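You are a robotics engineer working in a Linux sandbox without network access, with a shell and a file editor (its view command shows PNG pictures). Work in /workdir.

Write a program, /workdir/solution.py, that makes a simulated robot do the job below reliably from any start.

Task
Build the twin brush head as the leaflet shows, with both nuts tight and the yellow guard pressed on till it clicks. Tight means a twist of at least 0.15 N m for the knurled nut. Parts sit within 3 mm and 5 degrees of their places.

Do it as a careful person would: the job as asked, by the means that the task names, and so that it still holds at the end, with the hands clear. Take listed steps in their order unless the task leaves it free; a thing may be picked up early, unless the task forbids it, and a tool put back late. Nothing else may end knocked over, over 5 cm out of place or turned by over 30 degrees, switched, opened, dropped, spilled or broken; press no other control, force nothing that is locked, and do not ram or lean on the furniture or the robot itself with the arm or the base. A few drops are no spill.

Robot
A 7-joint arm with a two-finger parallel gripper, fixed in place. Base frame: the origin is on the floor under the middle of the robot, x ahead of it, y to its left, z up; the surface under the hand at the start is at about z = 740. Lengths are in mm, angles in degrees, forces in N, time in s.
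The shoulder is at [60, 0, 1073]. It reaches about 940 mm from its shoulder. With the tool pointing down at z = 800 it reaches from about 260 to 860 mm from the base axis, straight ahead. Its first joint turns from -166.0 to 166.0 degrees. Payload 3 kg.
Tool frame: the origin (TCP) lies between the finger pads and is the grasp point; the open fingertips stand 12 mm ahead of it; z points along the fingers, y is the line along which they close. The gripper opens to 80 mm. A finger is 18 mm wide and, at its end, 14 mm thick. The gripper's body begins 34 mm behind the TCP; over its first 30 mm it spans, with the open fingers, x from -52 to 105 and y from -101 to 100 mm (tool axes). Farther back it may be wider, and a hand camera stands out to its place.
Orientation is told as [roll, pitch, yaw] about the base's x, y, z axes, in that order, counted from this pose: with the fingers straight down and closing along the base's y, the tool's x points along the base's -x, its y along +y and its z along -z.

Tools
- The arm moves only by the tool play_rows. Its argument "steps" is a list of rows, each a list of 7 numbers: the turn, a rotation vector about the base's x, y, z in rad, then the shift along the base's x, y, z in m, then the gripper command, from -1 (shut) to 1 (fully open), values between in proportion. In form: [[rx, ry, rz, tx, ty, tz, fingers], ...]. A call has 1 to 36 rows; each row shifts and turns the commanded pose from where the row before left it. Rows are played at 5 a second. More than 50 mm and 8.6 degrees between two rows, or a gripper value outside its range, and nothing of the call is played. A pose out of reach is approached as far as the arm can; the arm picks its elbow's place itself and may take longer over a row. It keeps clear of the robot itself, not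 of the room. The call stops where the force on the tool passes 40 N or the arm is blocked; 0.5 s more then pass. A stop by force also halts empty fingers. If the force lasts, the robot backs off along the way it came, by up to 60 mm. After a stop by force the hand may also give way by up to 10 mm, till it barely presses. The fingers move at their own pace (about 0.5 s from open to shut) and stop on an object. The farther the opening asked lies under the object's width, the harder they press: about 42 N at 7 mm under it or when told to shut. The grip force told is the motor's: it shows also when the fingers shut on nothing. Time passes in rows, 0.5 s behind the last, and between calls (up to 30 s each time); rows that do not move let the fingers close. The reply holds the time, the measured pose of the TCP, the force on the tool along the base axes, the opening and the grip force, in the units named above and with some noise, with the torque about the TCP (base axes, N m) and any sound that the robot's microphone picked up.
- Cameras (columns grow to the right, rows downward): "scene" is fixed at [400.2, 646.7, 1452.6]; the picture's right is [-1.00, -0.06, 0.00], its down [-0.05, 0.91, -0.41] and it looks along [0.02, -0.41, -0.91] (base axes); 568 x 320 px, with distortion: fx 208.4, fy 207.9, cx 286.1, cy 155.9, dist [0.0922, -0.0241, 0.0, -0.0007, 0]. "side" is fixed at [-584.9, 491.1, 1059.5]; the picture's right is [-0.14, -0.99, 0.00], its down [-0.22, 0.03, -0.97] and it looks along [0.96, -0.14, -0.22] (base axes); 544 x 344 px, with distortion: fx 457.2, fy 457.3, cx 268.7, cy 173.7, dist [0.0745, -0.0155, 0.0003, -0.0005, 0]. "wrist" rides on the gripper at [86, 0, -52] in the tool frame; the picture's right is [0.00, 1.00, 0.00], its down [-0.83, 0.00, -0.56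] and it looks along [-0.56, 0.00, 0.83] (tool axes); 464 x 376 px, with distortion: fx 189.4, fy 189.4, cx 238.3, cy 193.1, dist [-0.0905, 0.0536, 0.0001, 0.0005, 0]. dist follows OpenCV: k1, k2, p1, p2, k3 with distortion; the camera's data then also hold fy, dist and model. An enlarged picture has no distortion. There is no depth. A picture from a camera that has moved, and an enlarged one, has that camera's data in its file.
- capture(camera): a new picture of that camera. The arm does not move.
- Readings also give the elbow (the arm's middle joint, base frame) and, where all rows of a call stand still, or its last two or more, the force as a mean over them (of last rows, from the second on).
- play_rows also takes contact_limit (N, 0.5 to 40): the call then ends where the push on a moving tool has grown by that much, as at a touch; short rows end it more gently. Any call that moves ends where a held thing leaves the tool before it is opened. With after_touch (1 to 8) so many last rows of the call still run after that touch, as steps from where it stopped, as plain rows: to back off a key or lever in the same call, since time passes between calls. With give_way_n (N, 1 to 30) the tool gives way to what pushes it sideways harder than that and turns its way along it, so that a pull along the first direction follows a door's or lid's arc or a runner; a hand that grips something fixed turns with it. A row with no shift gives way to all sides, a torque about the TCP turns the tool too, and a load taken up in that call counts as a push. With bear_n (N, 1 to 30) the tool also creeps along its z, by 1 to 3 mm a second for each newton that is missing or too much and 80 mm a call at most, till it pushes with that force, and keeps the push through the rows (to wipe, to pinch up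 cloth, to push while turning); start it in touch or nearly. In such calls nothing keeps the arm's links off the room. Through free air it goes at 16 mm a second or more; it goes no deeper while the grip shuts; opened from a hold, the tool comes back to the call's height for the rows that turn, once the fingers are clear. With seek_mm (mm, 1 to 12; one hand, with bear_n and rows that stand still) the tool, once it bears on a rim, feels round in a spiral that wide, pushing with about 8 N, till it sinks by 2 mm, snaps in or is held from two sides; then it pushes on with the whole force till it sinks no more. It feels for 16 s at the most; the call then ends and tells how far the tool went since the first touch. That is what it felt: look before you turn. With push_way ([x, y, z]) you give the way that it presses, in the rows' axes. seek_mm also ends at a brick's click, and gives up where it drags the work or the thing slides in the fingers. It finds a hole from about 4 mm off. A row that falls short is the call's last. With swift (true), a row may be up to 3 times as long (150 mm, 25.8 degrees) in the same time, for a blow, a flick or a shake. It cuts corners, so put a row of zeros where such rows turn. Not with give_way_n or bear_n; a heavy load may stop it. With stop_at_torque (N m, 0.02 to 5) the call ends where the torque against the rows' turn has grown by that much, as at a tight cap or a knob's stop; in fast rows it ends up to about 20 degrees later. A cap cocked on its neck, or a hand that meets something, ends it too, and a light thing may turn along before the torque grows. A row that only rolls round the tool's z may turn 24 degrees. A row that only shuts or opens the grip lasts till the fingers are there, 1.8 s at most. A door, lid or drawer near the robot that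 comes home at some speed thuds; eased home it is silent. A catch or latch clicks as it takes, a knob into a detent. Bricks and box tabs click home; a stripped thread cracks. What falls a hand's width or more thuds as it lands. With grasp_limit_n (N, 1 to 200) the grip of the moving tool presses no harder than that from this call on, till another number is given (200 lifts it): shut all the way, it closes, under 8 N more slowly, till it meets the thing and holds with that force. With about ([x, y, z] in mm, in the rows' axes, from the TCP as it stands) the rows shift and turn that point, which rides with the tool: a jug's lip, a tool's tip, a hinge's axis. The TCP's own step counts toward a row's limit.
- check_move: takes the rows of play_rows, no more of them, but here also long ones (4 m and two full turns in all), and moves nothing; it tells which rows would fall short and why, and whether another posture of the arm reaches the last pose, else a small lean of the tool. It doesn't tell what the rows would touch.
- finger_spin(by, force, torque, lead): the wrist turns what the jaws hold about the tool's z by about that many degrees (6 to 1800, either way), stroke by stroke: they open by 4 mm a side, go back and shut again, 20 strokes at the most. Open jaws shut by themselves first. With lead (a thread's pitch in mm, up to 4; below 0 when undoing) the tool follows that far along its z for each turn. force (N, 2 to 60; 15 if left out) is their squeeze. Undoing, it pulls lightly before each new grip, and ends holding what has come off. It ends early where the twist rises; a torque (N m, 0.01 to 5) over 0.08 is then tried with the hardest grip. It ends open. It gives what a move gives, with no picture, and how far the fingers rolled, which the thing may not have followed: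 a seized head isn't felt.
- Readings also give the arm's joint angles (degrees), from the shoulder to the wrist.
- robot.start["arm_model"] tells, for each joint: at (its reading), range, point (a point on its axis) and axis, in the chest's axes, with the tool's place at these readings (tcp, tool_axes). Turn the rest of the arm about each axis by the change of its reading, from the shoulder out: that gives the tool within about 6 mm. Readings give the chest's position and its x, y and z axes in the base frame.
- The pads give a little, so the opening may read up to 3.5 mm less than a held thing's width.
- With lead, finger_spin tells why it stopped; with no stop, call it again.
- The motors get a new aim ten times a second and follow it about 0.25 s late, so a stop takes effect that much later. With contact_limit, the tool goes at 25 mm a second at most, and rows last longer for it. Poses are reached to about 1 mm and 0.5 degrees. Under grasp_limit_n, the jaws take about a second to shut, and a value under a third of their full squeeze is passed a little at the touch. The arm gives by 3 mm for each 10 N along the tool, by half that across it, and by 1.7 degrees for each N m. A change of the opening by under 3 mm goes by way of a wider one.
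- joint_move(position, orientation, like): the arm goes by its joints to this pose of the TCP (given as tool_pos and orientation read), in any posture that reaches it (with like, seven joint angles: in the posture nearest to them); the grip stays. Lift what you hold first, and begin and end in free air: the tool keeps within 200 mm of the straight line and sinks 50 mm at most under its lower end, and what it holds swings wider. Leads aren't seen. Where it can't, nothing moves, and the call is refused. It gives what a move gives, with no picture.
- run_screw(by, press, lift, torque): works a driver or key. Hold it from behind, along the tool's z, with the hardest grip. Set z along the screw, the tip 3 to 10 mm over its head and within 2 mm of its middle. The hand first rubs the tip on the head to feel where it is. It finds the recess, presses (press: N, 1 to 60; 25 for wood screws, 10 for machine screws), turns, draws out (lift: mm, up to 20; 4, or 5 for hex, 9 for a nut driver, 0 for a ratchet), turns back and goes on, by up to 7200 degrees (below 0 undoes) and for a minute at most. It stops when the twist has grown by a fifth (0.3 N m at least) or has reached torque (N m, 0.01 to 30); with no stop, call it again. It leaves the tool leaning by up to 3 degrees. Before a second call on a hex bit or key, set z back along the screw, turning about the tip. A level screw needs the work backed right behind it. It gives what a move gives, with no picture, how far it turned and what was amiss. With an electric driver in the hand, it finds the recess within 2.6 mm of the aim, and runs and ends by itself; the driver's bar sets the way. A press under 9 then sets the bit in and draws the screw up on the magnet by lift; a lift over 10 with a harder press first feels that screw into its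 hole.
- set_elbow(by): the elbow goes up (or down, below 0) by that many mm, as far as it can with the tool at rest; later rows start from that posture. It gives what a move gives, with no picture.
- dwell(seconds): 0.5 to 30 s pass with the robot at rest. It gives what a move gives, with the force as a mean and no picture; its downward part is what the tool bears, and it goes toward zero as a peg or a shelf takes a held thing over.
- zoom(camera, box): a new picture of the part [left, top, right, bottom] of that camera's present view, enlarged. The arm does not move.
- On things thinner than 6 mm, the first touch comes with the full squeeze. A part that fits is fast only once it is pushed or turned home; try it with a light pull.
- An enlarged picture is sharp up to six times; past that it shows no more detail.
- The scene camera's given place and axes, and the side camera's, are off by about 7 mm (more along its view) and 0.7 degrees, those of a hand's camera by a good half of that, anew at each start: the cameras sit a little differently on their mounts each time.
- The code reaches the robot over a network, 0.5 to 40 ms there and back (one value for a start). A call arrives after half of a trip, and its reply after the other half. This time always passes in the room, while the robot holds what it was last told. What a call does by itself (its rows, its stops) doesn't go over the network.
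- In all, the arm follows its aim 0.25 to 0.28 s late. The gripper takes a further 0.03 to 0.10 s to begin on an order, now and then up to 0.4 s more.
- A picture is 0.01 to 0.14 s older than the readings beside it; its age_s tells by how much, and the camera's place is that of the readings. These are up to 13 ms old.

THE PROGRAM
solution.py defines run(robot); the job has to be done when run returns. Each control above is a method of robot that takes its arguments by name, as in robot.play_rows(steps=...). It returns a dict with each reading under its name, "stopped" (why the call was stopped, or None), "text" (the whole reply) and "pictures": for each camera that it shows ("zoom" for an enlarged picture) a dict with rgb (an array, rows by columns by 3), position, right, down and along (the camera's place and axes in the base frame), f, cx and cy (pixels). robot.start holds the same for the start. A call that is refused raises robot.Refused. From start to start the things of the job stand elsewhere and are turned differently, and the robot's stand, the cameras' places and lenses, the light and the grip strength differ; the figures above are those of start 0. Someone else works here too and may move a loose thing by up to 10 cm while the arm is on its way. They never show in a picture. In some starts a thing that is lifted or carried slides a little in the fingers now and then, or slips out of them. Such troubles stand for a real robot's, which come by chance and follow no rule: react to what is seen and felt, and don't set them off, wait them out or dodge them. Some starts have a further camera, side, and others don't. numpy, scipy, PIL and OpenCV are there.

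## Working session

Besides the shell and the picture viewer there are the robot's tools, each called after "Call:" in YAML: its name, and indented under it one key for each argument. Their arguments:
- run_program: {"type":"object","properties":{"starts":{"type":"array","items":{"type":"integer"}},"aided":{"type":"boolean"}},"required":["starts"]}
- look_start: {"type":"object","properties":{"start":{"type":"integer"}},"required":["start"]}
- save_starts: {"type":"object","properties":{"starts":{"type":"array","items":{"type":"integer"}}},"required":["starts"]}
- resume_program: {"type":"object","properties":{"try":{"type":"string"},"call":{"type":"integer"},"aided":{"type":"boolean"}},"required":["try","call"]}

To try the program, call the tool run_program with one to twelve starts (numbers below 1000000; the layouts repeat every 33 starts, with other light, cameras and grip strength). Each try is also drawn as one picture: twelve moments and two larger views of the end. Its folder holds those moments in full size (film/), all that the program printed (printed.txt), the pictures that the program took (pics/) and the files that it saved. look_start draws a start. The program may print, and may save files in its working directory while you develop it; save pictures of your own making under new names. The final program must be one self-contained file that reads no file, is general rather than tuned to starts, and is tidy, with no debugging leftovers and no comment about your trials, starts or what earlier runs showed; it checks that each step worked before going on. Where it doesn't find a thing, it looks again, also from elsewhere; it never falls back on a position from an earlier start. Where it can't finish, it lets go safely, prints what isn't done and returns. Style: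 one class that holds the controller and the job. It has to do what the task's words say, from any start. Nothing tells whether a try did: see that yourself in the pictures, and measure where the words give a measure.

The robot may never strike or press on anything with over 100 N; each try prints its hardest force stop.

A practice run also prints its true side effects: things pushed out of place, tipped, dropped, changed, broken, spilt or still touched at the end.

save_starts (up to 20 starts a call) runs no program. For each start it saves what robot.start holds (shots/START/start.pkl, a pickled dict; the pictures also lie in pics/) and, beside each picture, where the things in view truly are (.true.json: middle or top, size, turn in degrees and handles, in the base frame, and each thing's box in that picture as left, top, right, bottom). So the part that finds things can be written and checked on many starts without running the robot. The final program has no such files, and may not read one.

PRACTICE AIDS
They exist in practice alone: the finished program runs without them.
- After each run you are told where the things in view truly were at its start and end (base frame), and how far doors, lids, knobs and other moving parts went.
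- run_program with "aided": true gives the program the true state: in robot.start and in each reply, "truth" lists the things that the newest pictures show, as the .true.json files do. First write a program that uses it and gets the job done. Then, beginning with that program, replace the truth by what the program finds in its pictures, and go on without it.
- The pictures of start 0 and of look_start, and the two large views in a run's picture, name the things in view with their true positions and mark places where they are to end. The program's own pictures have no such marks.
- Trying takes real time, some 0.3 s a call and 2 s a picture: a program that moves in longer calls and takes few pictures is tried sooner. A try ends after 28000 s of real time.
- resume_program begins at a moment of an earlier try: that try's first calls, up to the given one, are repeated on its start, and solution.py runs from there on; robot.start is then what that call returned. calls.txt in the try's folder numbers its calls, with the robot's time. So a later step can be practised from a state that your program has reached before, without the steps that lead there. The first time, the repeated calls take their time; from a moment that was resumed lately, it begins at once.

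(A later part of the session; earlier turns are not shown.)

```bash
cd /workdir && cat src/a_head.py
```

```text
"""Builds the twin brush head: wheels and collars on two hex spindles, two nuts, two rollers, the guard.

Lengths are in mm and angles in degrees. The 'kit frame' lies on the bench between the two spindles,
with x to the right and y to the rear as the leaflet shows the housing.
"""
import re
from contextlib import suppress
from types import SimpleNamespace

import cv2
import numpy as np
from scipy.ndimage import gaussian_filter, gaussian_filter1d
from scipy.optimize import least_squares
from scipy.spatial import cKDTree
from scipy.spatial.distance import cdist
from scipy.spatial.transform import Rotation

# The robot.
SHOULDER = np.array([60.0, 0.0, 1073.0])
FINGERS_DOWN = np.diag([-1.0, 1.0, -1.0])
UPPER_ARM, FOREARM, FOREARM_KINK = 326.6, 392.8, 12.1
WRIST_BACK, WRIST_ASIDE = 207.0, 88.0      # the wrist's centre, from the TCP
WRIST_NEAR, WRIST_FAR = 235.0, 708.0       # its easy distances from the shoulder
SWING_LIMIT = 40.0                         # of the third joint
YAW_RANGE = (-100.0, 195.0)                # the tool's yaw, from the bearing of the TCP
# The hand as boxes that reach back along the tool's z: from x, to x, from |y|, to |y|, front face.
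FINGER = np.array([[-9, 9, 0, 14, 12], [-10.5, 10.5, 0, 25, -10]], float)
HAND = np.array([[-25, 25, 0, 104, -31], [-34, 34, 0, 104, -52], [-55, 0, 0, 22, -45], [0, 108, 0, 43, -39],
                 [-60, 60, 0, 60, -100]], float)
ARM = np.array([[0, 0, 62], [0, 85, 50], [90, 0, 58], [90, 75, 42], [200, 0, 62]], float)   # balls: back, left, radius
OPEN_FIELD = (0.18, 0.0, 0.84, 0.66)       # what the hand's camera sees past the fingers, in shares of its picture
BENCH_Z = 740.0
CARRY_Z = 160.0                            # the lowest point of hand or load, over the bench, on the way
CELL = 2.0                                 # of the maps in which parts are sought
SURE = 0.45                                # the score from which a part counts as found

# The housing, in the kit frame.
BLOCKS = (((-67, -65, 0), (67, 57, 39.6)), ((-80, -67, 0), (80, 59, 6)))
DECK_Z, WASHER_Z, HEX_Z, STUD_Z = 39.6, 42.7, 125.0, 139.3
WASHER_RADIUS, STUD_TOP_RADIUS = 10.85, 3.05
SPINDLES = np.array([[-24.5, 0.0], [24.5, 0.0]])
ROLLER_PINS, ROLLER_PIN_Z = np.array([[-17.0, -52.0], [17.0, -52.0]]), 76.0
GUARD_PINS, GUARD_PIN_Z = np.array([[-40.0, 47.5], [40.0, 47.5]]), 56.0

# The guard, from the bench between its two holes, with y toward its flange.
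FLANGE_Z, FLANGE_HALF = 8.0, (52.0, 9.0)
PLATE_Y, PLATE_HALF, PLATE_Z, WING_Y = -10.5, 60.3, 95.4, -36.0
GUARD_GRIP_X = -8.0                        # here a finger has room beside the top wheel

# The loose parts: the height and radius of the face that is measured, the bore (of a hex bore: half the width across
# flats), the width between the jaws, the TCP's height over the part's foot when held, the profile (radius, height).
WHEEL = SimpleNamespace(height=14.0, face=11.23, bore=6.44, hexagon=True, width=57.0, hold=15.5,
                        profile=((6.9, 0), (11.2, 0), (28, 2), (28, 12), (11.2, 14), (6.9, 14)))
PARTS = {
    "guard": SimpleNamespace(height=8.0, face=54.0, bore=4.4, hexagon=False, width=3.0, hold=95.0),
    "steel wheel": WHEEL, "brass wheel": WHEEL, "red wheel": WHEEL,
    "roller": SimpleNamespace(height=40.0, face=11.0, bore=4.4, hexagon=False, width=22.0, hold=39.0,
                              chamfers=(0.5, 0.5), profile=((4.7, 0), (11, 0), (11, 40), (4.7, 40))),
    "nut": SimpleNamespace(height=21.0, face=12.0, bore=4.27, hexagon=False, width=24.0, hold=20.0, chamfers=(0.5, 0.27),
                           profile=((4.5, 0), (10.5, 0), (10.5, 6.2), (12, 6.2), (12, 21), (4.5, 21))),
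    "collar": SimpleNamespace(height=14.0, face=11.94, bore=6.44, hexagon=True, width=24.0, hold=15.5,
                              profile=((6.9, 0), (12, 0), (12, 14), (6.9, 14))),
}

# The leaflet leans back behind the housing. It gives the layers on the (left, right) spindle, from the bottom up.
LEAFLET_LEDGE, LEAFLET_SLOPE, LEAFLET_TOP = 18.0, 1.6, 230.0
LAYERS = [("steel wheel", "collar"), ("collar", "steel wheel"), ("brass wheel", "collar"),
          ("collar", "brass wheel"), ("red wheel", "collar"), ("collar", "red wheel")]
STACK_Z = WASHER_Z + WHEEL.height * len(LAYERS)
THREAD_PITCH, NUT_TORQUE, TIGHT = 1.25, 0.3, 0.18


class BrushHeadBuilder:
    def __init__(self, robot):
        self.robot = robot
        self.reading = robot.start
        self.yaw = self.nearest_yaw(robot.start["orientation"][2], self.bearing(self.pos) + 45)
        self.grip = 1.0
        self.bench_z = BENCH_Z
        self.lens = robot.start["pictures"]["wrist"]
        axes = self.camera_axes(self.lens)
        self.mount = (self.axes.T @ (self.lens["position"] - self.pos), self.axes.T @ axes)
        self.mount_error = np.zeros(6)
        self.cast = None
        self.kit = None
        self.stock = []
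        self.fitted = []
        self.chance = np.random.default_rng(0)
        self.clutter = None
        self.leaflet = np.zeros((0, 3))
        self.litter = np.zeros((0, 3))
        self.room = np.zeros((0, 3))
        self.awkward = []
        self.tried = []
        self.surveys = 0
        self.sounds = ""
        self.held = None

    # ------------------------------------------------------------------ geometry

    @staticmethod
    def turn(axis, degrees):
        return Rotation.from_euler(axis, degrees, degrees=True).as_matrix()

    @staticmethod
    def heading(degrees):
        a = np.radians(degrees)
        return np.stack([np.cos(a), np.sin(a), np.zeros_like(a)], -1)

    @staticmethod
    def unit(vectors):
        return vectors / np.maximum(np.linalg.norm(vectors, axis=-1, keepdims=True), 1e-9)

    @staticmethod
    def bearing(point):
        return float(np.degrees(np.arctan2(point[1] - SHOULDER[1], point[0] - SHOULDER[0])))

    @staticmethod
    def radius(point):
        return float(np.hypot(point[0] - SHOULDER[0], point[1] - SHOULDER[1]))

    @staticmethod
    def yaw_of(axes):
        return float(np.degrees(np.arctan2(axes[1, 0], axes[0, 0])))

    @staticmethod
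    def nearest_yaw(yaw, wanted, period=360.0):
        return float(wanted + (yaw - wanted + period / 2) % period - period / 2)

    def ring(self, radius, z=0.0, centre=(0.0, 0.0), count=24):
        return np.array([*centre, z]) + radius * self.heading(np.arange(count) * 360.0 / count)

    def placed(self, pose, points):
        """Points of a thing that stands on the bench at pose (x, y, yaw), in the base frame."""
        return np.asarray(points, float) @ self.turn("z", pose[2]).T + [pose[0], pose[1], self.bench_z]

    def in_kit(self, points):
        return (np.asarray(points, float) - self.placed(self.kit, [0, 0, 0])) @ self.turn("z", self.kit[2])

    # ------------------------------------------------------------------ motion

    @property
    def pos(self):
        return np.array(self.reading["tool_pos"], float)

    @property
    def axes(self):
        return self.turn("xyz", self.reading["orientation"]) @ FINGERS_DOWN

    def attitude(self, yaw, pitch=0.0):
        """The tool's axes; a pitch above 0 lifts the side of the camera."""
        return self.turn("z", yaw) @ self.turn("y", pitch) @ FINGERS_DOWN

    def lean_needed(self, point):
        """The least outward lean of the fingers (inward below 0) with which the arm reaches a point."""
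        leans = np.array(sorted(range(-40, 41), key=abs), float)
        s, c = np.sin(np.radians(leans)), np.cos(np.radians(leans))
        span = np.hypot(self.radius(point) - WRIST_BACK * s - WRIST_ASIDE * c,
                        point[2] + WRIST_BACK * c - WRIST_ASIDE * s - SHOULDER[2])
        return leans[np.argmin(np.maximum(0, np.maximum(WRIST_NEAR - span, span - WRIST_FAR)))]

    def leaning(self, point, yaw):
        """The tool's axes at a yaw, leaning no more than the reach to the point demands."""
        sideways = self.heading(self.bearing(point) - 90)
        return Rotation.from_rotvec(np.radians(self.lean_needed(point)) * sideways).as_matrix() @ self.attitude(yaw)

    def play(self, rows, **options):
        for first in range(0, len(rows), 36):
            steps = [[float(v) for v in row] for row in rows[first:first + 36]]
            self.reading = self.robot.play_rows(steps=steps, **options)
            self.sounds += str(self.reading.get("heard", ""))
            if self.reading["stopped"]:
                break
        self.yaw = self.nearest_yaw(self.reading["orientation"][2], self.yaw)
        return not self.reading["stopped"]

    def follow(self, poses, step=45.0, rest=0, **options):
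        """Moves the tool through (point, axes) pairs; False if it was stopped or fell short."""
        rows, here, axes = [], self.pos, self.axes
        for point, goal in poses:
            shift = np.asarray(point, float) - here
            twist = Rotation.from_matrix(goal @ axes.T).as_rotvec()
            count = int(max(np.linalg.norm(shift) / step, np.degrees(np.linalg.norm(twist)) / 8.4)) + 1
            rows += [[*(twist / count), *(shift / count / 1000), self.grip]] * count
            here, axes = np.asarray(point, float), goal
        return self.play(rows + [[0, 0, 0, 0, 0, 0, self.grip]] * rest, **options) and np.linalg.norm(self.pos - here) < 8

    def shift(self, by, **options):
        return self.follow([(self.pos + by, self.axes)], **options)

    def rise(self, extra=0.0, rest=0):
        """Goes straight up until hand and load are above the housing."""
        height = self.bench_z + CARRY_Z + (self.held.depth if self.held else 15) + extra - self.pos[2]
        if height > 0:
            self.shift([0, 0, height], rest=rest)

    def travel(self, point, yaw, pitch=None, over=0.0, rest=0):
        """Goes to a point in free air, round the robot's own axis and at a height of at least 'over'."""
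        start, point = self.pos, np.asarray(point, float)
        first = np.array([self.radius(start), self.bearing(start), max(start[2], over), self.yaw])
        last = np.array([self.radius(point), self.bearing(point), max(point[2], over), yaw])
        way = np.abs(last - first)
        length = np.linalg.norm([way[0], np.radians(way[1]) * max(first[0], last[0]), way[2]])
        count = int(max(length / 44, way[3] / 8)) + 1
        poses = []
        for share in np.linspace(0, 1, count + 1)[0 if start[2] < over - 2 else 1:]:
            r, bearing, z, turned = first + share * (last - first)
            via = np.array([*(SHOULDER + r * self.heading(bearing))[:2], z])
            poses.append((via, self.leaning(via, turned)))
        if point[2] >= over:
            poses.pop()
        poses.append((point, self.leaning(point, yaw) if pitch is None else self.attitude(yaw, pitch)))
        self.yaw = yaw
        self.follow(poses, rest=rest)
        if self.held and not self.gripping():
            return
        if self.reading["stopped"]:
            raise RuntimeError(f"the arm was stopped on its way: {self.reading['stopped']}")
        if abs(self.reading["joint angles"][2]) > SWING_LIMIT:
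            self.square_up(rest)

    def square_up(self, rest):
        """Brings the elbow back into the plane through the tool; the tool dips as it does, so it goes up first."""
        point, axes = self.pos, self.axes
        self.rise(50)
        _, lift, swing, elbow, _, bend, roll = self.reading["joint angles"]
        like = [self.bearing(point), float(lift * np.cos(np.radians(swing))), 0, elbow, 0, bend, roll]
        with suppress(self.robot.Refused):
            self.reading = self.robot.joint_move(position=self.pos.tolist(), orientation=list(self.reading["orientation"]), like=like)
        self.follow([(point, axes)], step=25, rest=rest)

    # ------------------------------------------------------------------ cameras

    @staticmethod
    def camera_axes(picture):
        u, _, vt = np.linalg.svd(np.array([picture["right"], picture["down"], picture["along"]], float).T)
        return u @ vt

    def view_of(self, picture, on_hand=True):
        """A picture with its camera, and its colours as logarithms: a = red / green, b = green / blue."""
        rgb = np.asarray(picture["rgb"], np.float32)
        logs = np.log(cv2.GaussianBlur(rgb, (0, 0), 0.7) + 5)
        a, b, light = logs[..., 0] - logs[..., 1], logs[..., 1] - logs[..., 2], logs.mean(2)
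        wood = (a > 0.1) & (a < 0.4) & (b > 0.2) & (b < 0.55) & (light > 3.9)
        cast = self.cast if on_hand else None
        if cast is None:
            cast = (np.median(a[wood]) - 0.19, np.median(b[wood]) - 0.27) if wood.mean() > 0.02 else (0.03, 0.06)
        view = SimpleNamespace(
            rgb=rgb, a=a - cast[0], b=b - cast[1], cast=cast,
            light=light - np.median(light[wood] if wood.mean() > 0.02 else light),
            focal=np.array([picture["f"], picture.get("fy", picture["f"])]),
            middle=np.array([picture["cx"], picture["cy"]]), dist=picture.get("dist"),
            told=(np.array(picture["position"], float), self.camera_axes(picture)))
        self.correct(view, self.mount_error if on_hand else np.zeros(6))
        return view

    @staticmethod
    def correct(view, error):
        """Sets a view's camera to its told place plus an error of the mount (shift and turn, camera axes)."""
        place, axes = view.told
        view.place = place + axes @ error[:3]
        view.axes = axes @ Rotation.from_rotvec(np.radians(error[3:])).as_matrix()

    @staticmethod
    def project(view, points):
        local = (np.asarray(points, float) - view.place) @ view.axes
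        flat = local[..., :2] / np.maximum(local[..., 2:], 1e-3)
        if view.dist is not None:
            k1, k2, p1, p2, k3 = view.dist
            x, y = flat[..., 0], flat[..., 1]
            r = x * x + y * y
            gain = np.where(r < 3, 1 + r * (k1 + r * (k2 + r * k3)), 10)
            flat = np.stack([x * gain + 2 * p1 * x * y + p2 * (r + 2 * x * x),
                             y * gain + 2 * p2 * x * y + p1 * (r + 2 * y * y)], -1)
        return view.middle + view.focal * flat

    def sample(self, view, image, points):
        """An image's values at a 2-D array of points in space; NaN outside the picture."""
        pixels = np.clip(self.project(view, points), -9, 9999).astype(np.float32)
        return cv2.remap(np.asarray(image, np.float32), pixels[..., 0], pixels[..., 1], cv2.INTER_LINEAR,
                         borderMode=cv2.BORDER_CONSTANT, borderValue=(np.nan,) * 3)

    def grid(self, centre, half, cell, height):
        """Points of a level square over the bench; rows run along y and columns along x."""
        steps = np.arange(-round(half / cell), round(half / cell) + 1) * cell
        x, y = np.meshgrid(centre[0] + steps, centre[1] + steps)
        return np.stack([x, y, np.full_like(x, self.bench_z + height, dtype=float)], -1)

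    def enlarged(self, box=OPEN_FIELD):
        """A picture from the hand's camera of a box given as shares of its width and height."""
        box = np.tile(self.lens["rgb"].shape[1::-1], 2) * np.asarray(box, float)
        return self.view_of(self.robot.zoom(camera="wrist", box=box.tolist())["pictures"]["zoom"])

    def look(self, points):
        """A picture from the hand's camera, enlarged on the given points."""
        lens = self.view_of(self.lens)
        lens.told = (self.pos + self.axes @ self.mount[0], self.axes @ self.mount[1])
        self.correct(lens, self.mount_error)
        shares = np.clip(self.project(lens, points) / lens.rgb.shape[1::-1], 0, 1)
        half = np.maximum(np.ptp(shares, axis=0) / 2, 1 / 12)
        middle = np.clip((shares.min(0) + shares.max(0)) / 2, half, 1 - half)
        return self.enlarged([*(middle - half), *(middle + half)])

    @staticmethod
    def ramp(values, low, high):
        return np.clip((values - low) / (high - low), 0, 1)

    def green(self, view):
        return self.ramp(view.a, -0.05, -0.14) * self.ramp(view.b, -0.02, 0.06)

    def grey(self, view):
        return self.ramp(np.hypot(view.a + 0.02, view.b + 0.04), 0.24, 0.14)

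    def red(self, view):
        return self.ramp(view.a, 0.4, 0.55) * self.ramp(view.b, 0.4, 0.25)

    def yellow(self, view):
        return self.ramp(view.b, 0.38, 0.52) * self.ramp(view.a, 0.55, 0.42)

    def deep_yellow(self, view):
        return self.yellow(view) * self.ramp(view.b, 0.9, 1.15)

    def bare(self, view):
        """Where a picture shows the wooden bench or the blue table beside it."""
        wood = self.ramp(np.hypot(view.a - 0.19, (view.b - 0.27) / 1.5), 0.11, 0.06)
        blue = self.ramp(np.hypot(view.a + 0.2, view.b + 0.18), 0.11, 0.06)
        return np.maximum(wood, blue) * self.ramp(view.light, -0.9, -0.65)

    def seen(self, views, colour, points):
        """What each view shows of a colour at a 2-D array of points, masked where they are out of sight."""
        return np.ma.masked_invalid([self.sample(view, colour(view), points) for view in views])

    def match(self, views, probes, centre, reach, cell, yaws):
        """The pose (x, y, yaw) at which probes (colour, points, weight) score best, and that score."""
        span = max(np.linalg.norm(points[:, :2], axis=1).max() for _, points, _ in probes)
        inner, margin = round(reach / cell), int(span / cell) + 2
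        size, layers = 2 * inner + 1, []
        for colour, points, weight in probes:
            for z in np.unique(points[:, 2]):
                layer = self.seen(views, colour, self.grid(centre, (inner + margin) * cell, cell, z)).mean(0).filled(0)
                layers.append((layer * weight / len(points), points[points[:, 2] == z]))
        best = (None, -np.inf)
        for yaw in yaws:
            score, turn = np.zeros((size, size), np.float32), self.turn("z", yaw)
            for layer, points in layers:
                for column, row, _ in np.rint(points @ turn.T / cell).astype(int) + margin:
                    score += layer[row:row + size, column:column + size]
            row, column = np.unravel_index(score.argmax(), score.shape)
            if score.max() > best[1]:
                best = (np.array([centre[0] + (column - inner) * cell, centre[1] + (row - inner) * cell, yaw]),
                        float(score.max()))
        return best

    # ------------------------------------------------------------------ the housing

    def green_patches(self, view):
        """Middles of green patches within reach that are about as large as the housing, likeliest first."""
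        points = self.grid((400, 0), 850, 5, 35)
        mask = (self.sample(view, self.green(view), points) > 0.5).astype(np.uint8)
        _, labels, stats, _ = cv2.connectedComponentsWithStats(cv2.morphologyEx(mask, cv2.MORPH_CLOSE, np.ones((5, 5))))
        patches = [(abs(np.log(area * 25 / 18000)), points[labels == label].mean(0))
                   for label, area in enumerate(stats[:, 4]) if label and 4000 < area * 25 < 45000]
        return [middle for _, middle in sorted(patches, key=lambda patch: patch[0])
                if 300 < self.radius(middle) < 820 and abs(self.bearing(middle)) < 110]

    def housing_pose(self, view, near):
        deck = np.array([[x, y, DECK_Z] for x in range(-62, 63, 31) for y in (-60, -30, 25, 53)], float)
        around = np.array([[x, y, 10] for x in range(-60, 61, 30) for y in (-80, 74)]
                          + [[x, y, 10] for x in (-88, 88) for y in range(-50, 51, 25)], float)
        washers = np.vstack([self.ring(9, WASHER_Z, xy, 12) for xy in SPINDLES])
        tips = np.array([[*xy, ROLLER_PIN_Z] for xy in ROLLER_PINS] + [[*xy, GUARD_PIN_Z] for xy in GUARD_PINS]
                        + [[*xy, STUD_Z] for xy in SPINDLES])
        probes = [(self.green, deck, 1.0), (self.green, around, -0.7), (self.grey, washers, 1.0), (self.grey, tips, 0.7)]
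        pose, _ = self.match([view], probes, near, 70, 2, np.arange(0, 360, 3))
        return self.match([view], probes, pose, 4, 0.5, pose[2] + np.arange(-4, 4.1, 0.5))

    def find_housing(self):
        def views():
            for name, picture in self.robot.start["pictures"].items():
                yield self.view_of(picture, name == "wrist")
            for bearing in (0, 50, -50):
                self.travel([*(SHOULDER + 450 * self.heading(bearing))[:2], self.bench_z + 320], bearing)
                yield self.enlarged((0, 0, 1, 1))

        for view in views():
            for near in self.green_patches(view):
                bearing = self.bearing(near)
                self.travel([*(near - 10 * self.heading(bearing))[:2], self.bench_z + 260], bearing, rest=1)
                close = self.look(self.ring(150, near[2], near[:2]))
                pose, score = self.housing_pose(close, near)
                if score > 1.5:
                    self.kit, self.cast = pose, close.cast
                    return
        raise RuntimeError("the green housing was not found")
```

```bash
cd /workdir && cat src/b_edges.py src/c_cal.py src/d_parts.py src/e_survey.py
```

```text
    def edges(self, view, image, points, normals, tangents, reach, falling=True):
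        """Finds the edge in an image near each point of an outline, within reach to either side of it.

        Gives a function of the points' assumed places that tells their distances from those edges, in mm,
        and the edges' strengths. With 'falling', only a drop along the normal counts as an edge.
        """
        pixels = self.project(view, points)
        across = (self.project(view, points + 0.1 * tangents) - pixels) @ [[0, 1], [-1, 0]]
        across *= (np.sign(np.sum(across * (self.project(view, points + 0.1 * normals) - pixels), 1))
                   / np.linalg.norm(across, axis=1))[:, None]
        pixel_size = (points - view.place) @ view.axes[:, 2] / view.focal[0]
        span = max(reach / np.median(pixel_size), 1.5)
        blur = max(1.0, span / 12)
        steps = np.arange(-span - 3 * blur, span + 3 * blur, blur / 2)
        lines = (pixels[:, None] + steps[:, None] * across[:, None]).astype(np.float32)
        profile = cv2.remap(np.asarray(image, np.float32), lines[..., 0], lines[..., 1], cv2.INTER_LINEAR,
                            borderMode=cv2.BORDER_CONSTANT, borderValue=(np.nan,) * 3)
        slope = 5 * gaussian_filter1d(profile, 2, axis=1, order=1, mode="nearest")
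        slope = np.nan_to_num(-slope if falling else np.linalg.norm(np.atleast_3d(slope), axis=2))
        peak = np.argmax(slope * np.where(np.abs(steps) < span, 1 - 0.5 * (steps / span) ** 2, 0), 1)
        peak, rows = np.clip(peak, 2, len(steps) - 3), np.arange(len(points))
        peak += np.argmax([slope[rows, peak + k] for k in (-1, 0, 1)], 0) - 1
        before, top, after = (slope[rows, peak + k] for k in (-1, 0, 1))
        shift = steps[peak] + blur / 4 * (before - after) / np.minimum(before - 2 * top + after, -1e-9)
        strength = np.where((top >= before) & (top >= after), np.maximum(top, 0), 0)
        shift = np.where(strength > 0, shift, 0)
        return (lambda places: (np.sum((self.project(view, places) - pixels) * across, 1) - shift) * pixel_size), strength

    def clear_of_spindles(self, view, points):
        """Which points the camera sees past the bare spindles."""
        sight = view.place - points
        sight = (sight * ((self.bench_z + STUD_Z - points[:, 2]) / sight[:, 2])[:, None])[:, :2]
        clear = np.ones(len(points), bool)
        for xy in SPINDLES:
            offset = self.placed(self.kit, [*xy, 0])[:2] - points[:, :2]
            share = np.clip(np.sum(offset * sight, 1) / np.maximum(np.sum(sight ** 2, 1), 1e-6), 0, 1)
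            clear &= np.linalg.norm(share[:, None] * sight - offset, axis=1) > 8.5
        return clear

    def fit_housing(self, views):
        """Fits the housing's pose, the bench's height and the camera's mount to the washers and stud tops."""
        def adopt(x):
            self.kit, self.bench_z, self.mount_error = x[:3], x[3], x[4:]
            for view in views:
                self.correct(view, self.mount_error)

        def misfit(x):
            adopt(x)
            return np.concatenate([gap(self.placed(self.kit, points))[good] for gap, points, good in found]
                                  + [[(x[3] - BENCH_Z) * 0.3], x[4:7] * 0.02, x[7:] * 0.2])

        spokes = np.vstack([self.ring(1, count=36)] * 2)
        washers = np.vstack([self.ring(WASHER_RADIUS, WASHER_Z, xy, 36) for xy in SPINDLES])
        studs = np.vstack([self.ring(STUD_TOP_RADIUS, STUD_Z, xy, 36) for xy in SPINDLES])
        x = np.r_[self.kit, self.bench_z, self.mount_error]
        for reach in (7, 4, 2, 1.5, 1, 0.7):
            found, normals = [], spokes @ self.turn("z", self.kit[2]).T
            tangents = np.cross([0, 0, 1], normals)
            for view in views:
                points = self.placed(self.kit, washers)
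                gap, strength = self.edges(view, view.rgb[..., 0] / 150, points, normals, tangents, reach)
                found.append((gap, washers, (strength > 0.05) & self.clear_of_spindles(view, points)))
                if reach <= 2:
                    colours = np.dstack([2 * view.a, 2 * view.b, view.light])
                    gap, strength = self.edges(view, colours, self.placed(self.kit, studs), normals, tangents,
                                               reach, falling=False)
                    found.append((gap, studs, strength > 0.08))
            x = least_squares(misfit, x, loss="cauchy", f_scale=reach / 6, max_nfev=15).x
        return np.sum(np.abs(misfit(x)) < 0.25) / (len(views) * (len(washers) + len(studs)))

    def calibrate(self):
        """Looks at the housing from all round, which tells its place and how the camera sits on the hand."""
        for nudge in (0, 20):
            middle = self.placed(self.kit, [0, 0, 0])
            corners = self.placed(self.kit, [[x, y, z] for x in (-42, 42) for y in (-18, 18) for z in (DECK_Z, STUD_Z + 8)])
            views = []
            for turned, pitch, back in ((-75, 0, 0), (-20, -22, 25), (15, 0, -50), (60, 28, -30),
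                                        (105, 0, 10), (150, -22, 0), (185, 10, -10)):
                yaw = self.bearing(middle) + turned - nudge
                self.travel(middle - back * self.heading(yaw) + [0, 0, 195], yaw, pitch, rest=5)
                views.append(self.look(corners))
            if self.fit_housing(views) > 0.4:
                return
            self.bench_z, self.mount_error = BENCH_Z, np.zeros(6)
            self.find_housing()
        raise RuntimeError("the housing could not be measured")

    # ------------------------------------------------------------------ measuring a part

    def outline(self, kind, sight=(0.0, 0.0, 1.0)):
        """Points and normals of the edges of a part's face, as seen from a direction; a hex bore has a flat toward x."""
        part = PARTS[kind]
        spokes = self.ring(1, count=48)
        if kind == "guard":
            x, y = FLANGE_HALF
            holes = [part.bore * spokes[::2] + [pin, 0, 0] for pin in GUARD_PINS[:, 0]]
            rim = ([[along, y, 0] for along in np.linspace(3 - x, x - 3, 32)]
                   + [[end, across, 0] for end in (-x, x) for across in np.linspace(5 - y, y - 2, 8)])
            outward = np.repeat([[0, 1, 0], [-1, 0, 0], [1, 0, 0]], (32, 8, 8), 0)
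            return np.vstack([*holes, rim]), np.vstack([spokes[::2], spokes[::2], outward])
        if part.hexagon:
            normals = np.repeat(self.ring(1, count=6), 8, 0)
            bore = part.bore * normals + np.tile(np.linspace(-2.8, 2.8, 8), 6)[:, None] * np.cross([0, 0, 1], normals)
            return np.vstack([part.face * spokes, bore]), np.vstack([spokes, normals])
        slant, (outer, inner) = (spokes @ sight / sight[2])[:, None], part.chamfers
        rim = np.where(np.abs(slant + 0.3) < 0.7, part.face * spokes - [0, 0, outer], (part.face - outer) * spokes)
        bore = np.where(slant < 1, part.bore * spokes - [0, 0, inner], (part.bore + inner) * spokes)
        return np.vstack([rim, bore]), np.vstack([spokes, spokes])

    def fit_face(self, view, kind, middle, axes, reach, slack):
        """Fits a part's top face to a picture, from a guess of its middle and axes that is good to 'reach'.

        'slack' is how far the height (mm) and the tilts about the guess's x and y (degrees) may be off.
        Gives the middle, the axes and which points of the outline were seen there.
        """
        points, normals = self.outline(kind, (view.place - middle) @ axes)
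        logs = np.log(view.rgb + 8)

        cell, span = 0.25, PARTS[kind].face + 1
        plane = self.grid((0, 0), reach + span, cell, -self.bench_z) @ axes.T + middle
        flat = cv2.GaussianBlur(self.sample(view, logs, plane), (0, 0), 1.5)
        down, right = np.nan_to_num(np.gradient(flat, axis=(0, 1)))
        margin, best = round(span / cell), (-1, None)
        size = len(flat) - 2 * margin
        spins = range(-30, 30, 5) if PARTS[kind].hexagon else np.arange(-5, 5.1, 0.5) if kind == "guard" else (0,)
        for spin in spins:
            score, turn = np.zeros((size, size)), self.turn("z", spin)
            for (column, row, _), normal in zip(np.rint(points @ turn.T / cell).astype(int) + margin, normals @ turn.T):
                window = np.s_[row:row + size, column:column + size]
                score += np.sqrt(np.linalg.norm(right[window] * normal[0] + down[window] * normal[1], axis=2))
            row, column = np.unravel_index(score.argmax(), score.shape)
            if score.max() > best[0]:
                best = (score.max(), np.array([(column - size // 2) * cell, (row - size // 2) * cell, 0, 0, 0, spin]))

        def pose(x):
            return middle + axes @ x[:3], axes @ self.turn("xy", x[3:5]) @ self.turn("z", x[5])

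        def misfit(x):
            centre, turned = pose(x)
            gaps = near / 3 * np.arctan(gap(centre + points @ turned.T)[good] / (near / 3))
            return np.r_[gaps, 0.3 * x[2:5] / slack, x[5] * (len(spins) == 1)]

        x = best[1]
        for near in (1.0, 0.7, 0.4, 0.3):
            centre, turned = pose(x)
            outward = normals @ turned.T
            gap, strength = self.edges(view, logs, centre + points @ turned.T, outward,
                                       np.cross(turned[:, 2], outward), near, falling=False)
            good = strength > 0.05
            x = least_squares(misfit, x, max_nfev=20).x
        good[good] = np.abs(misfit(x)[:-4]) < 0.1
        return *pose(x), good

    def measure(self, kind, middle, axes, reach, slack=(0.3, 0.3, 0.3), share=0.45):
        """Looks closely at a part's face where it is thought to be; None unless a share of its outline is seen."""
        outline = self.outline(kind)[0]
        view = self.look(middle + np.vstack([outline + offset for offset in self.ring(reach + 4, count=8)]) @ axes.T)
        middle, axes, seen = self.fit_face(view, kind, middle, axes, reach, np.array(slack))
        return SimpleNamespace(middle=middle, axes=axes, seen=seen, view=view) if seen.mean() > share else None

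    # ------------------------------------------------------------------ the bench

    def likeness(self, view, kind, points):
        """For each cell of a grid on the bench, how much a view looks as if such a part stood there (0 to 1)."""
        part, grey = PARTS[kind], self.grey(view)
        paint = {"steel wheel": grey * self.ramp(view.light, -0.5, -0.25),
                 "brass wheel": self.yellow(view),
                 "red wheel": self.red(view),
                 "collar": grey * self.ramp(view.light, 0.15, -0.25),
                 "nut": grey * self.ramp(view.light, -0.4, -0.05),
                 "roller": grey * self.ramp(view.light, 0.0, 0.25)}[kind]
        layers = self.sample(view, np.dstack([paint, grey, view.light, self.bare(view)]), points + [0, 0, part.height])
        paint, grey, light, bare = np.moveaxis(np.nan_to_num(layers), 2, 0)
        away = np.hypot(*self.grid((0, 0), part.width / 2 + 8, CELL, 0)[..., :2].T)

        def band(layer, inner, outer):
            kernel = ((away >= inner) & (away <= outer)).astype(np.float32)
            return cv2.filter2D(np.ascontiguousarray(layer), -1, kernel / kernel.sum())

        face = (part.bore + 1.3, part.face - 0.7)
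        alone = band(bare, part.width / 2 + 3, part.width / 2 + 8)
        score = ((self.ramp(alone, 0.35, 0.8) if kind in ("collar", "nut") else self.ramp(alone, 0.1, 0.5))
                 * self.ramp(band(light, *face) - band(light, 0, part.bore - 1), 0.0, 0.3 if kind == "collar" else 0.7))
        if "wheel" in kind:
            return (score * band(paint, 14, 20.5) ** 2 * band(grey, *face)
                    * self.ramp(band(light, 14, 20.5) - band(light, 23.5, 27), 0.0, 0.2))
        return score * band(paint, *face) ** 2 * (1 - 0.3 * band(paint, part.face + 1.5, part.face + 4.5))

    def look_down_on(self, target):
        """A wide picture of the bench round a point, from as nearly above it as the arm reaches."""
        bearing = self.bearing(target)
        distance = np.clip(self.radius(target) + 55, 420, 700)
        pitch = 16 - np.degrees(np.arctan2(min(self.radius(target), 850) + 68 - distance, 320))
        point = SHOULDER + distance * self.heading(bearing)
        self.travel([point[0], point[1], self.bench_z + 255], bearing, float(np.clip(pitch, -12, 25)), rest=2)
        return self.enlarged()

    def parts_in(self, views, points):
        """The round parts that two or more views agree on, likeliest first."""
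        found, parts = [], []
        for kind in list(PARTS)[1:]:
            scores = np.sort([self.likeness(view, kind, points) for view in views], 0)
            score = np.sqrt(np.maximum(scores[-1] * scores[-2], 0))
            peaks = (score > 0.2) & (score == cv2.dilate(score, np.ones((11, 11))))
            found += [SimpleNamespace(kind=kind, pose=np.array([x, y, 0]), score=value)
                      for value, (x, y, _) in zip(score[peaks], points[peaks])]
        for part in sorted(found, key=lambda part: -part.score):
            if all(np.linalg.norm(part.pose - other.pose) > (PARTS[part.kind].width + PARTS[other.kind].width) / 2 - 4
                   for other in parts):
                parts.append(part)
        return parts

    def guard_points(self):
        """Points on the guard's plate, wings and flange."""
        wall = ([[x, PLATE_Y] for x in np.linspace(-PLATE_HALF, PLATE_HALF, 9)]
                + [[x, y] for x in (-PLATE_HALF, PLATE_HALF) for y in (WING_Y + 12, WING_Y + 1.5)])
        return np.array([[*xy, z] for xy in wall for z in (FLANGE_Z - 2, 50, PLATE_Z - 2)]
                        + [[x, FLANGE_HALF[1] - 1.5, FLANGE_Z - 2] for x in np.linspace(-50, 50, 9)])

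    def guard_pose(self, views, near, reach):
        probes = [(self.yellow, self.guard_points(), 1.0)]
        pose, _ = self.match(views, probes, near, reach, 2, np.arange(0, 360, 3))
        return self.match(views, probes, pose, 5, 1, pose[2] + np.arange(-4, 4.1, 1))

    def guard_in(self, views, points):
        points = points[::2, ::2] + [0, 0, 50]
        seen = self.seen(views, self.deep_yellow, points)
        heap = cv2.GaussianBlur(seen.min(0).filled(0) * np.minimum(seen.count(0), 2), (0, 0), 6)
        pose, score = self.guard_pose(views, points[np.unravel_index(heap.argmax(), heap.shape)], 90)
        return [SimpleNamespace(kind="guard", pose=pose, score=max(self.ramp(score, 0.9, 1.0), 0.4))] if score > 0.4 else []

    def needed(self, kind):
        return sum(place.kind == kind for place in self.places()[len(self.fitted):])

    def missing(self):
        return [kind for kind in PARTS if sum(part.kind == kind for part in self.stock) < self.needed(kind)]

    @staticmethod
    def extent(kind):
        return 70.0 if kind == "guard" else PARTS[kind].width / 2

    def covered(self, points, parts, margin):
        """Which points lie over the housing or over one of some parts."""
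        over = np.all(np.abs(self.in_kit(points)[..., :2] - [0, -4]) < np.array([80, 63]) + margin, -1)
        for part in parts:
            plan = cKDTree(self.placed(part.pose, self.body(part.kind))[:, :2])
            over |= np.isfinite(plan.query(points[..., :2], distance_upper_bound=margin + 12 * (part.kind == "guard"))[0])
        return over

    def within_easy_reach(self, xy):
        return abs(self.lean_needed([*xy[:2], self.bench_z + WHEEL.hold])) <= 6

    def leaflet_in(self, points, things):
        """Points on the slope of the leaflet, taken to be the largest thing behind the housing."""
        cells = self.in_kit(points)
        _, labels, stats, _ = cv2.connectedComponentsWithStats((things & (cells[..., 1] > 140)).astype(np.uint8))
        if stats[1:, 4].max(initial=0) < 500:
            return np.zeros((0, 3))
        cells = cells[labels == 1 + stats[1:, 4].argmax()]
        foot = np.percentile(cells[:, 1], 1)
        left, right = np.percentile(cells[cells[:, 1] < foot + 40, 0], (0.5, 99.5))
        sheet = self.filled((left, 0, 0), (right, 0, LEAFLET_TOP), 8)
        sheet[:, 1] = foot + LEAFLET_LEDGE + sheet[:, 2] / LEAFLET_SLOPE
        return self.placed(self.kit, sheet)

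    def survey(self):
        """Looks the bench over and keeps in the stock the parts that stand where they stood.

        Notes what else is on the bench and where there is room. Gives the spots that deserve a closer look.
        """
        nudge = 60 * self.heading(np.array(137.0 * self.surveys))[:2] * (self.surveys > 0)
        self.surveys, origin = self.surveys + 1, self.pos
        columns = range(-340, 500, 195)
        spots = [(x, y) for y, way in ((-200, 1), (-45, -1), (110, 1)) for x in columns[::way]]
        views = [self.look_down_on(self.placed(self.kit, [*(nudge + spot), 0])) for spot in spots]
        points = self.grid(self.placed(self.kit, [40, -75, 0]), 620, CELL, 0)
        found = self.guard_in(views, points) + [part for part in self.parts_in(views, points)
                                                if np.abs(self.in_kit(part.pose)[:2]).max() > 70]
        points, cell = points[::2, ::2], 2 * CELL
        low, high = (self.seen(views, self.bare, points + [0, 0, z]) for z in (11, 50))
        things = (low.max(0).filled(0) < 0.5) | (low.count(0) < 2)
        if self.clutter is None:
            found = [part for kind in PARTS for part in [p for p in found if p.kind == kind][:self.needed(kind)]]
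            self.clutter = cv2.dilate((things & ~self.covered(points, found, 10)).astype(np.uint8), np.ones((3, 3))) > 0
            self.leaflet = self.leaflet_in(points, things & ~self.covered(points, found, 10) & (low.count(0) > 1))
            self.stock = [part for part in found if part.score > SURE]
        self.stock = [part for part in found if (part.score > SURE or part.kind != "guard") and any(
            old.kind == part.kind and np.linalg.norm((old.pose - part.pose)[:2]) < 6 for old in self.stock)]

        known = self.covered(points, self.stock, 8)
        depth = self.in_kit(points)[..., 1]
        others = things & ~known & (depth > np.percentile(depth[~things], 1))
        tall = others & (high.max(0).filled(1) < 0.5) & (high.count(0) > 1)
        tall &= np.isinf(cKDTree(self.leaflet[:, :2]).query(points[..., :2], distance_upper_bound=LEAFLET_LEDGE + 15)[0])
        self.litter = np.vstack([points[others & (low.count(0) > 1)] + [0, 0, 12]]
                                + [points[::2, ::2][tall[::2, ::2]] + [0, 0, z] for z in (40, 70)])
        clear = cv2.distanceTransform((~things | known).astype(np.uint8), cv2.DIST_L2, 5) * cell
        self.room = np.dstack([points[..., :2], clear])[::4, ::4][clear[::4, ::4] > 25]

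        doubts = [(part.score, self.placed(part.pose, [0, 0, 0])) for part in found
                  if all(part is not other for other in self.stock)]
        new = cv2.morphologyEx((others & ~self.clutter & (low.count(0) > 1)).astype(np.uint8), cv2.MORPH_OPEN, np.ones((2, 2)))
        _, labels, stats, _ = cv2.connectedComponentsWithStats(new)
        blobs = [(min(area * cell ** 2 / 400, 0.6), points[labels == label].mean(0))
                 for label, area in enumerate(stats[:, 4]) if label]
        unchanged = cKDTree(points[self.clutter][:, :2])
        doubts = [(score, spot) for score, spot in doubts if unchanged.query(spot[:2])[0] > cell] + blobs
        spots = []
        doubts.append((0.35, self.placed(self.kit, [0, 0, 0])))
        for _, spot in sorted(doubts, key=lambda doubt: np.linalg.norm((doubt[1] - origin)[:2]) / 1000 - doubt[0]):
            if 220 < self.radius(spot) < 900 and all(np.linalg.norm(spot - other) > 25 for other in spots):
                spots.append(spot)
        return spots
```

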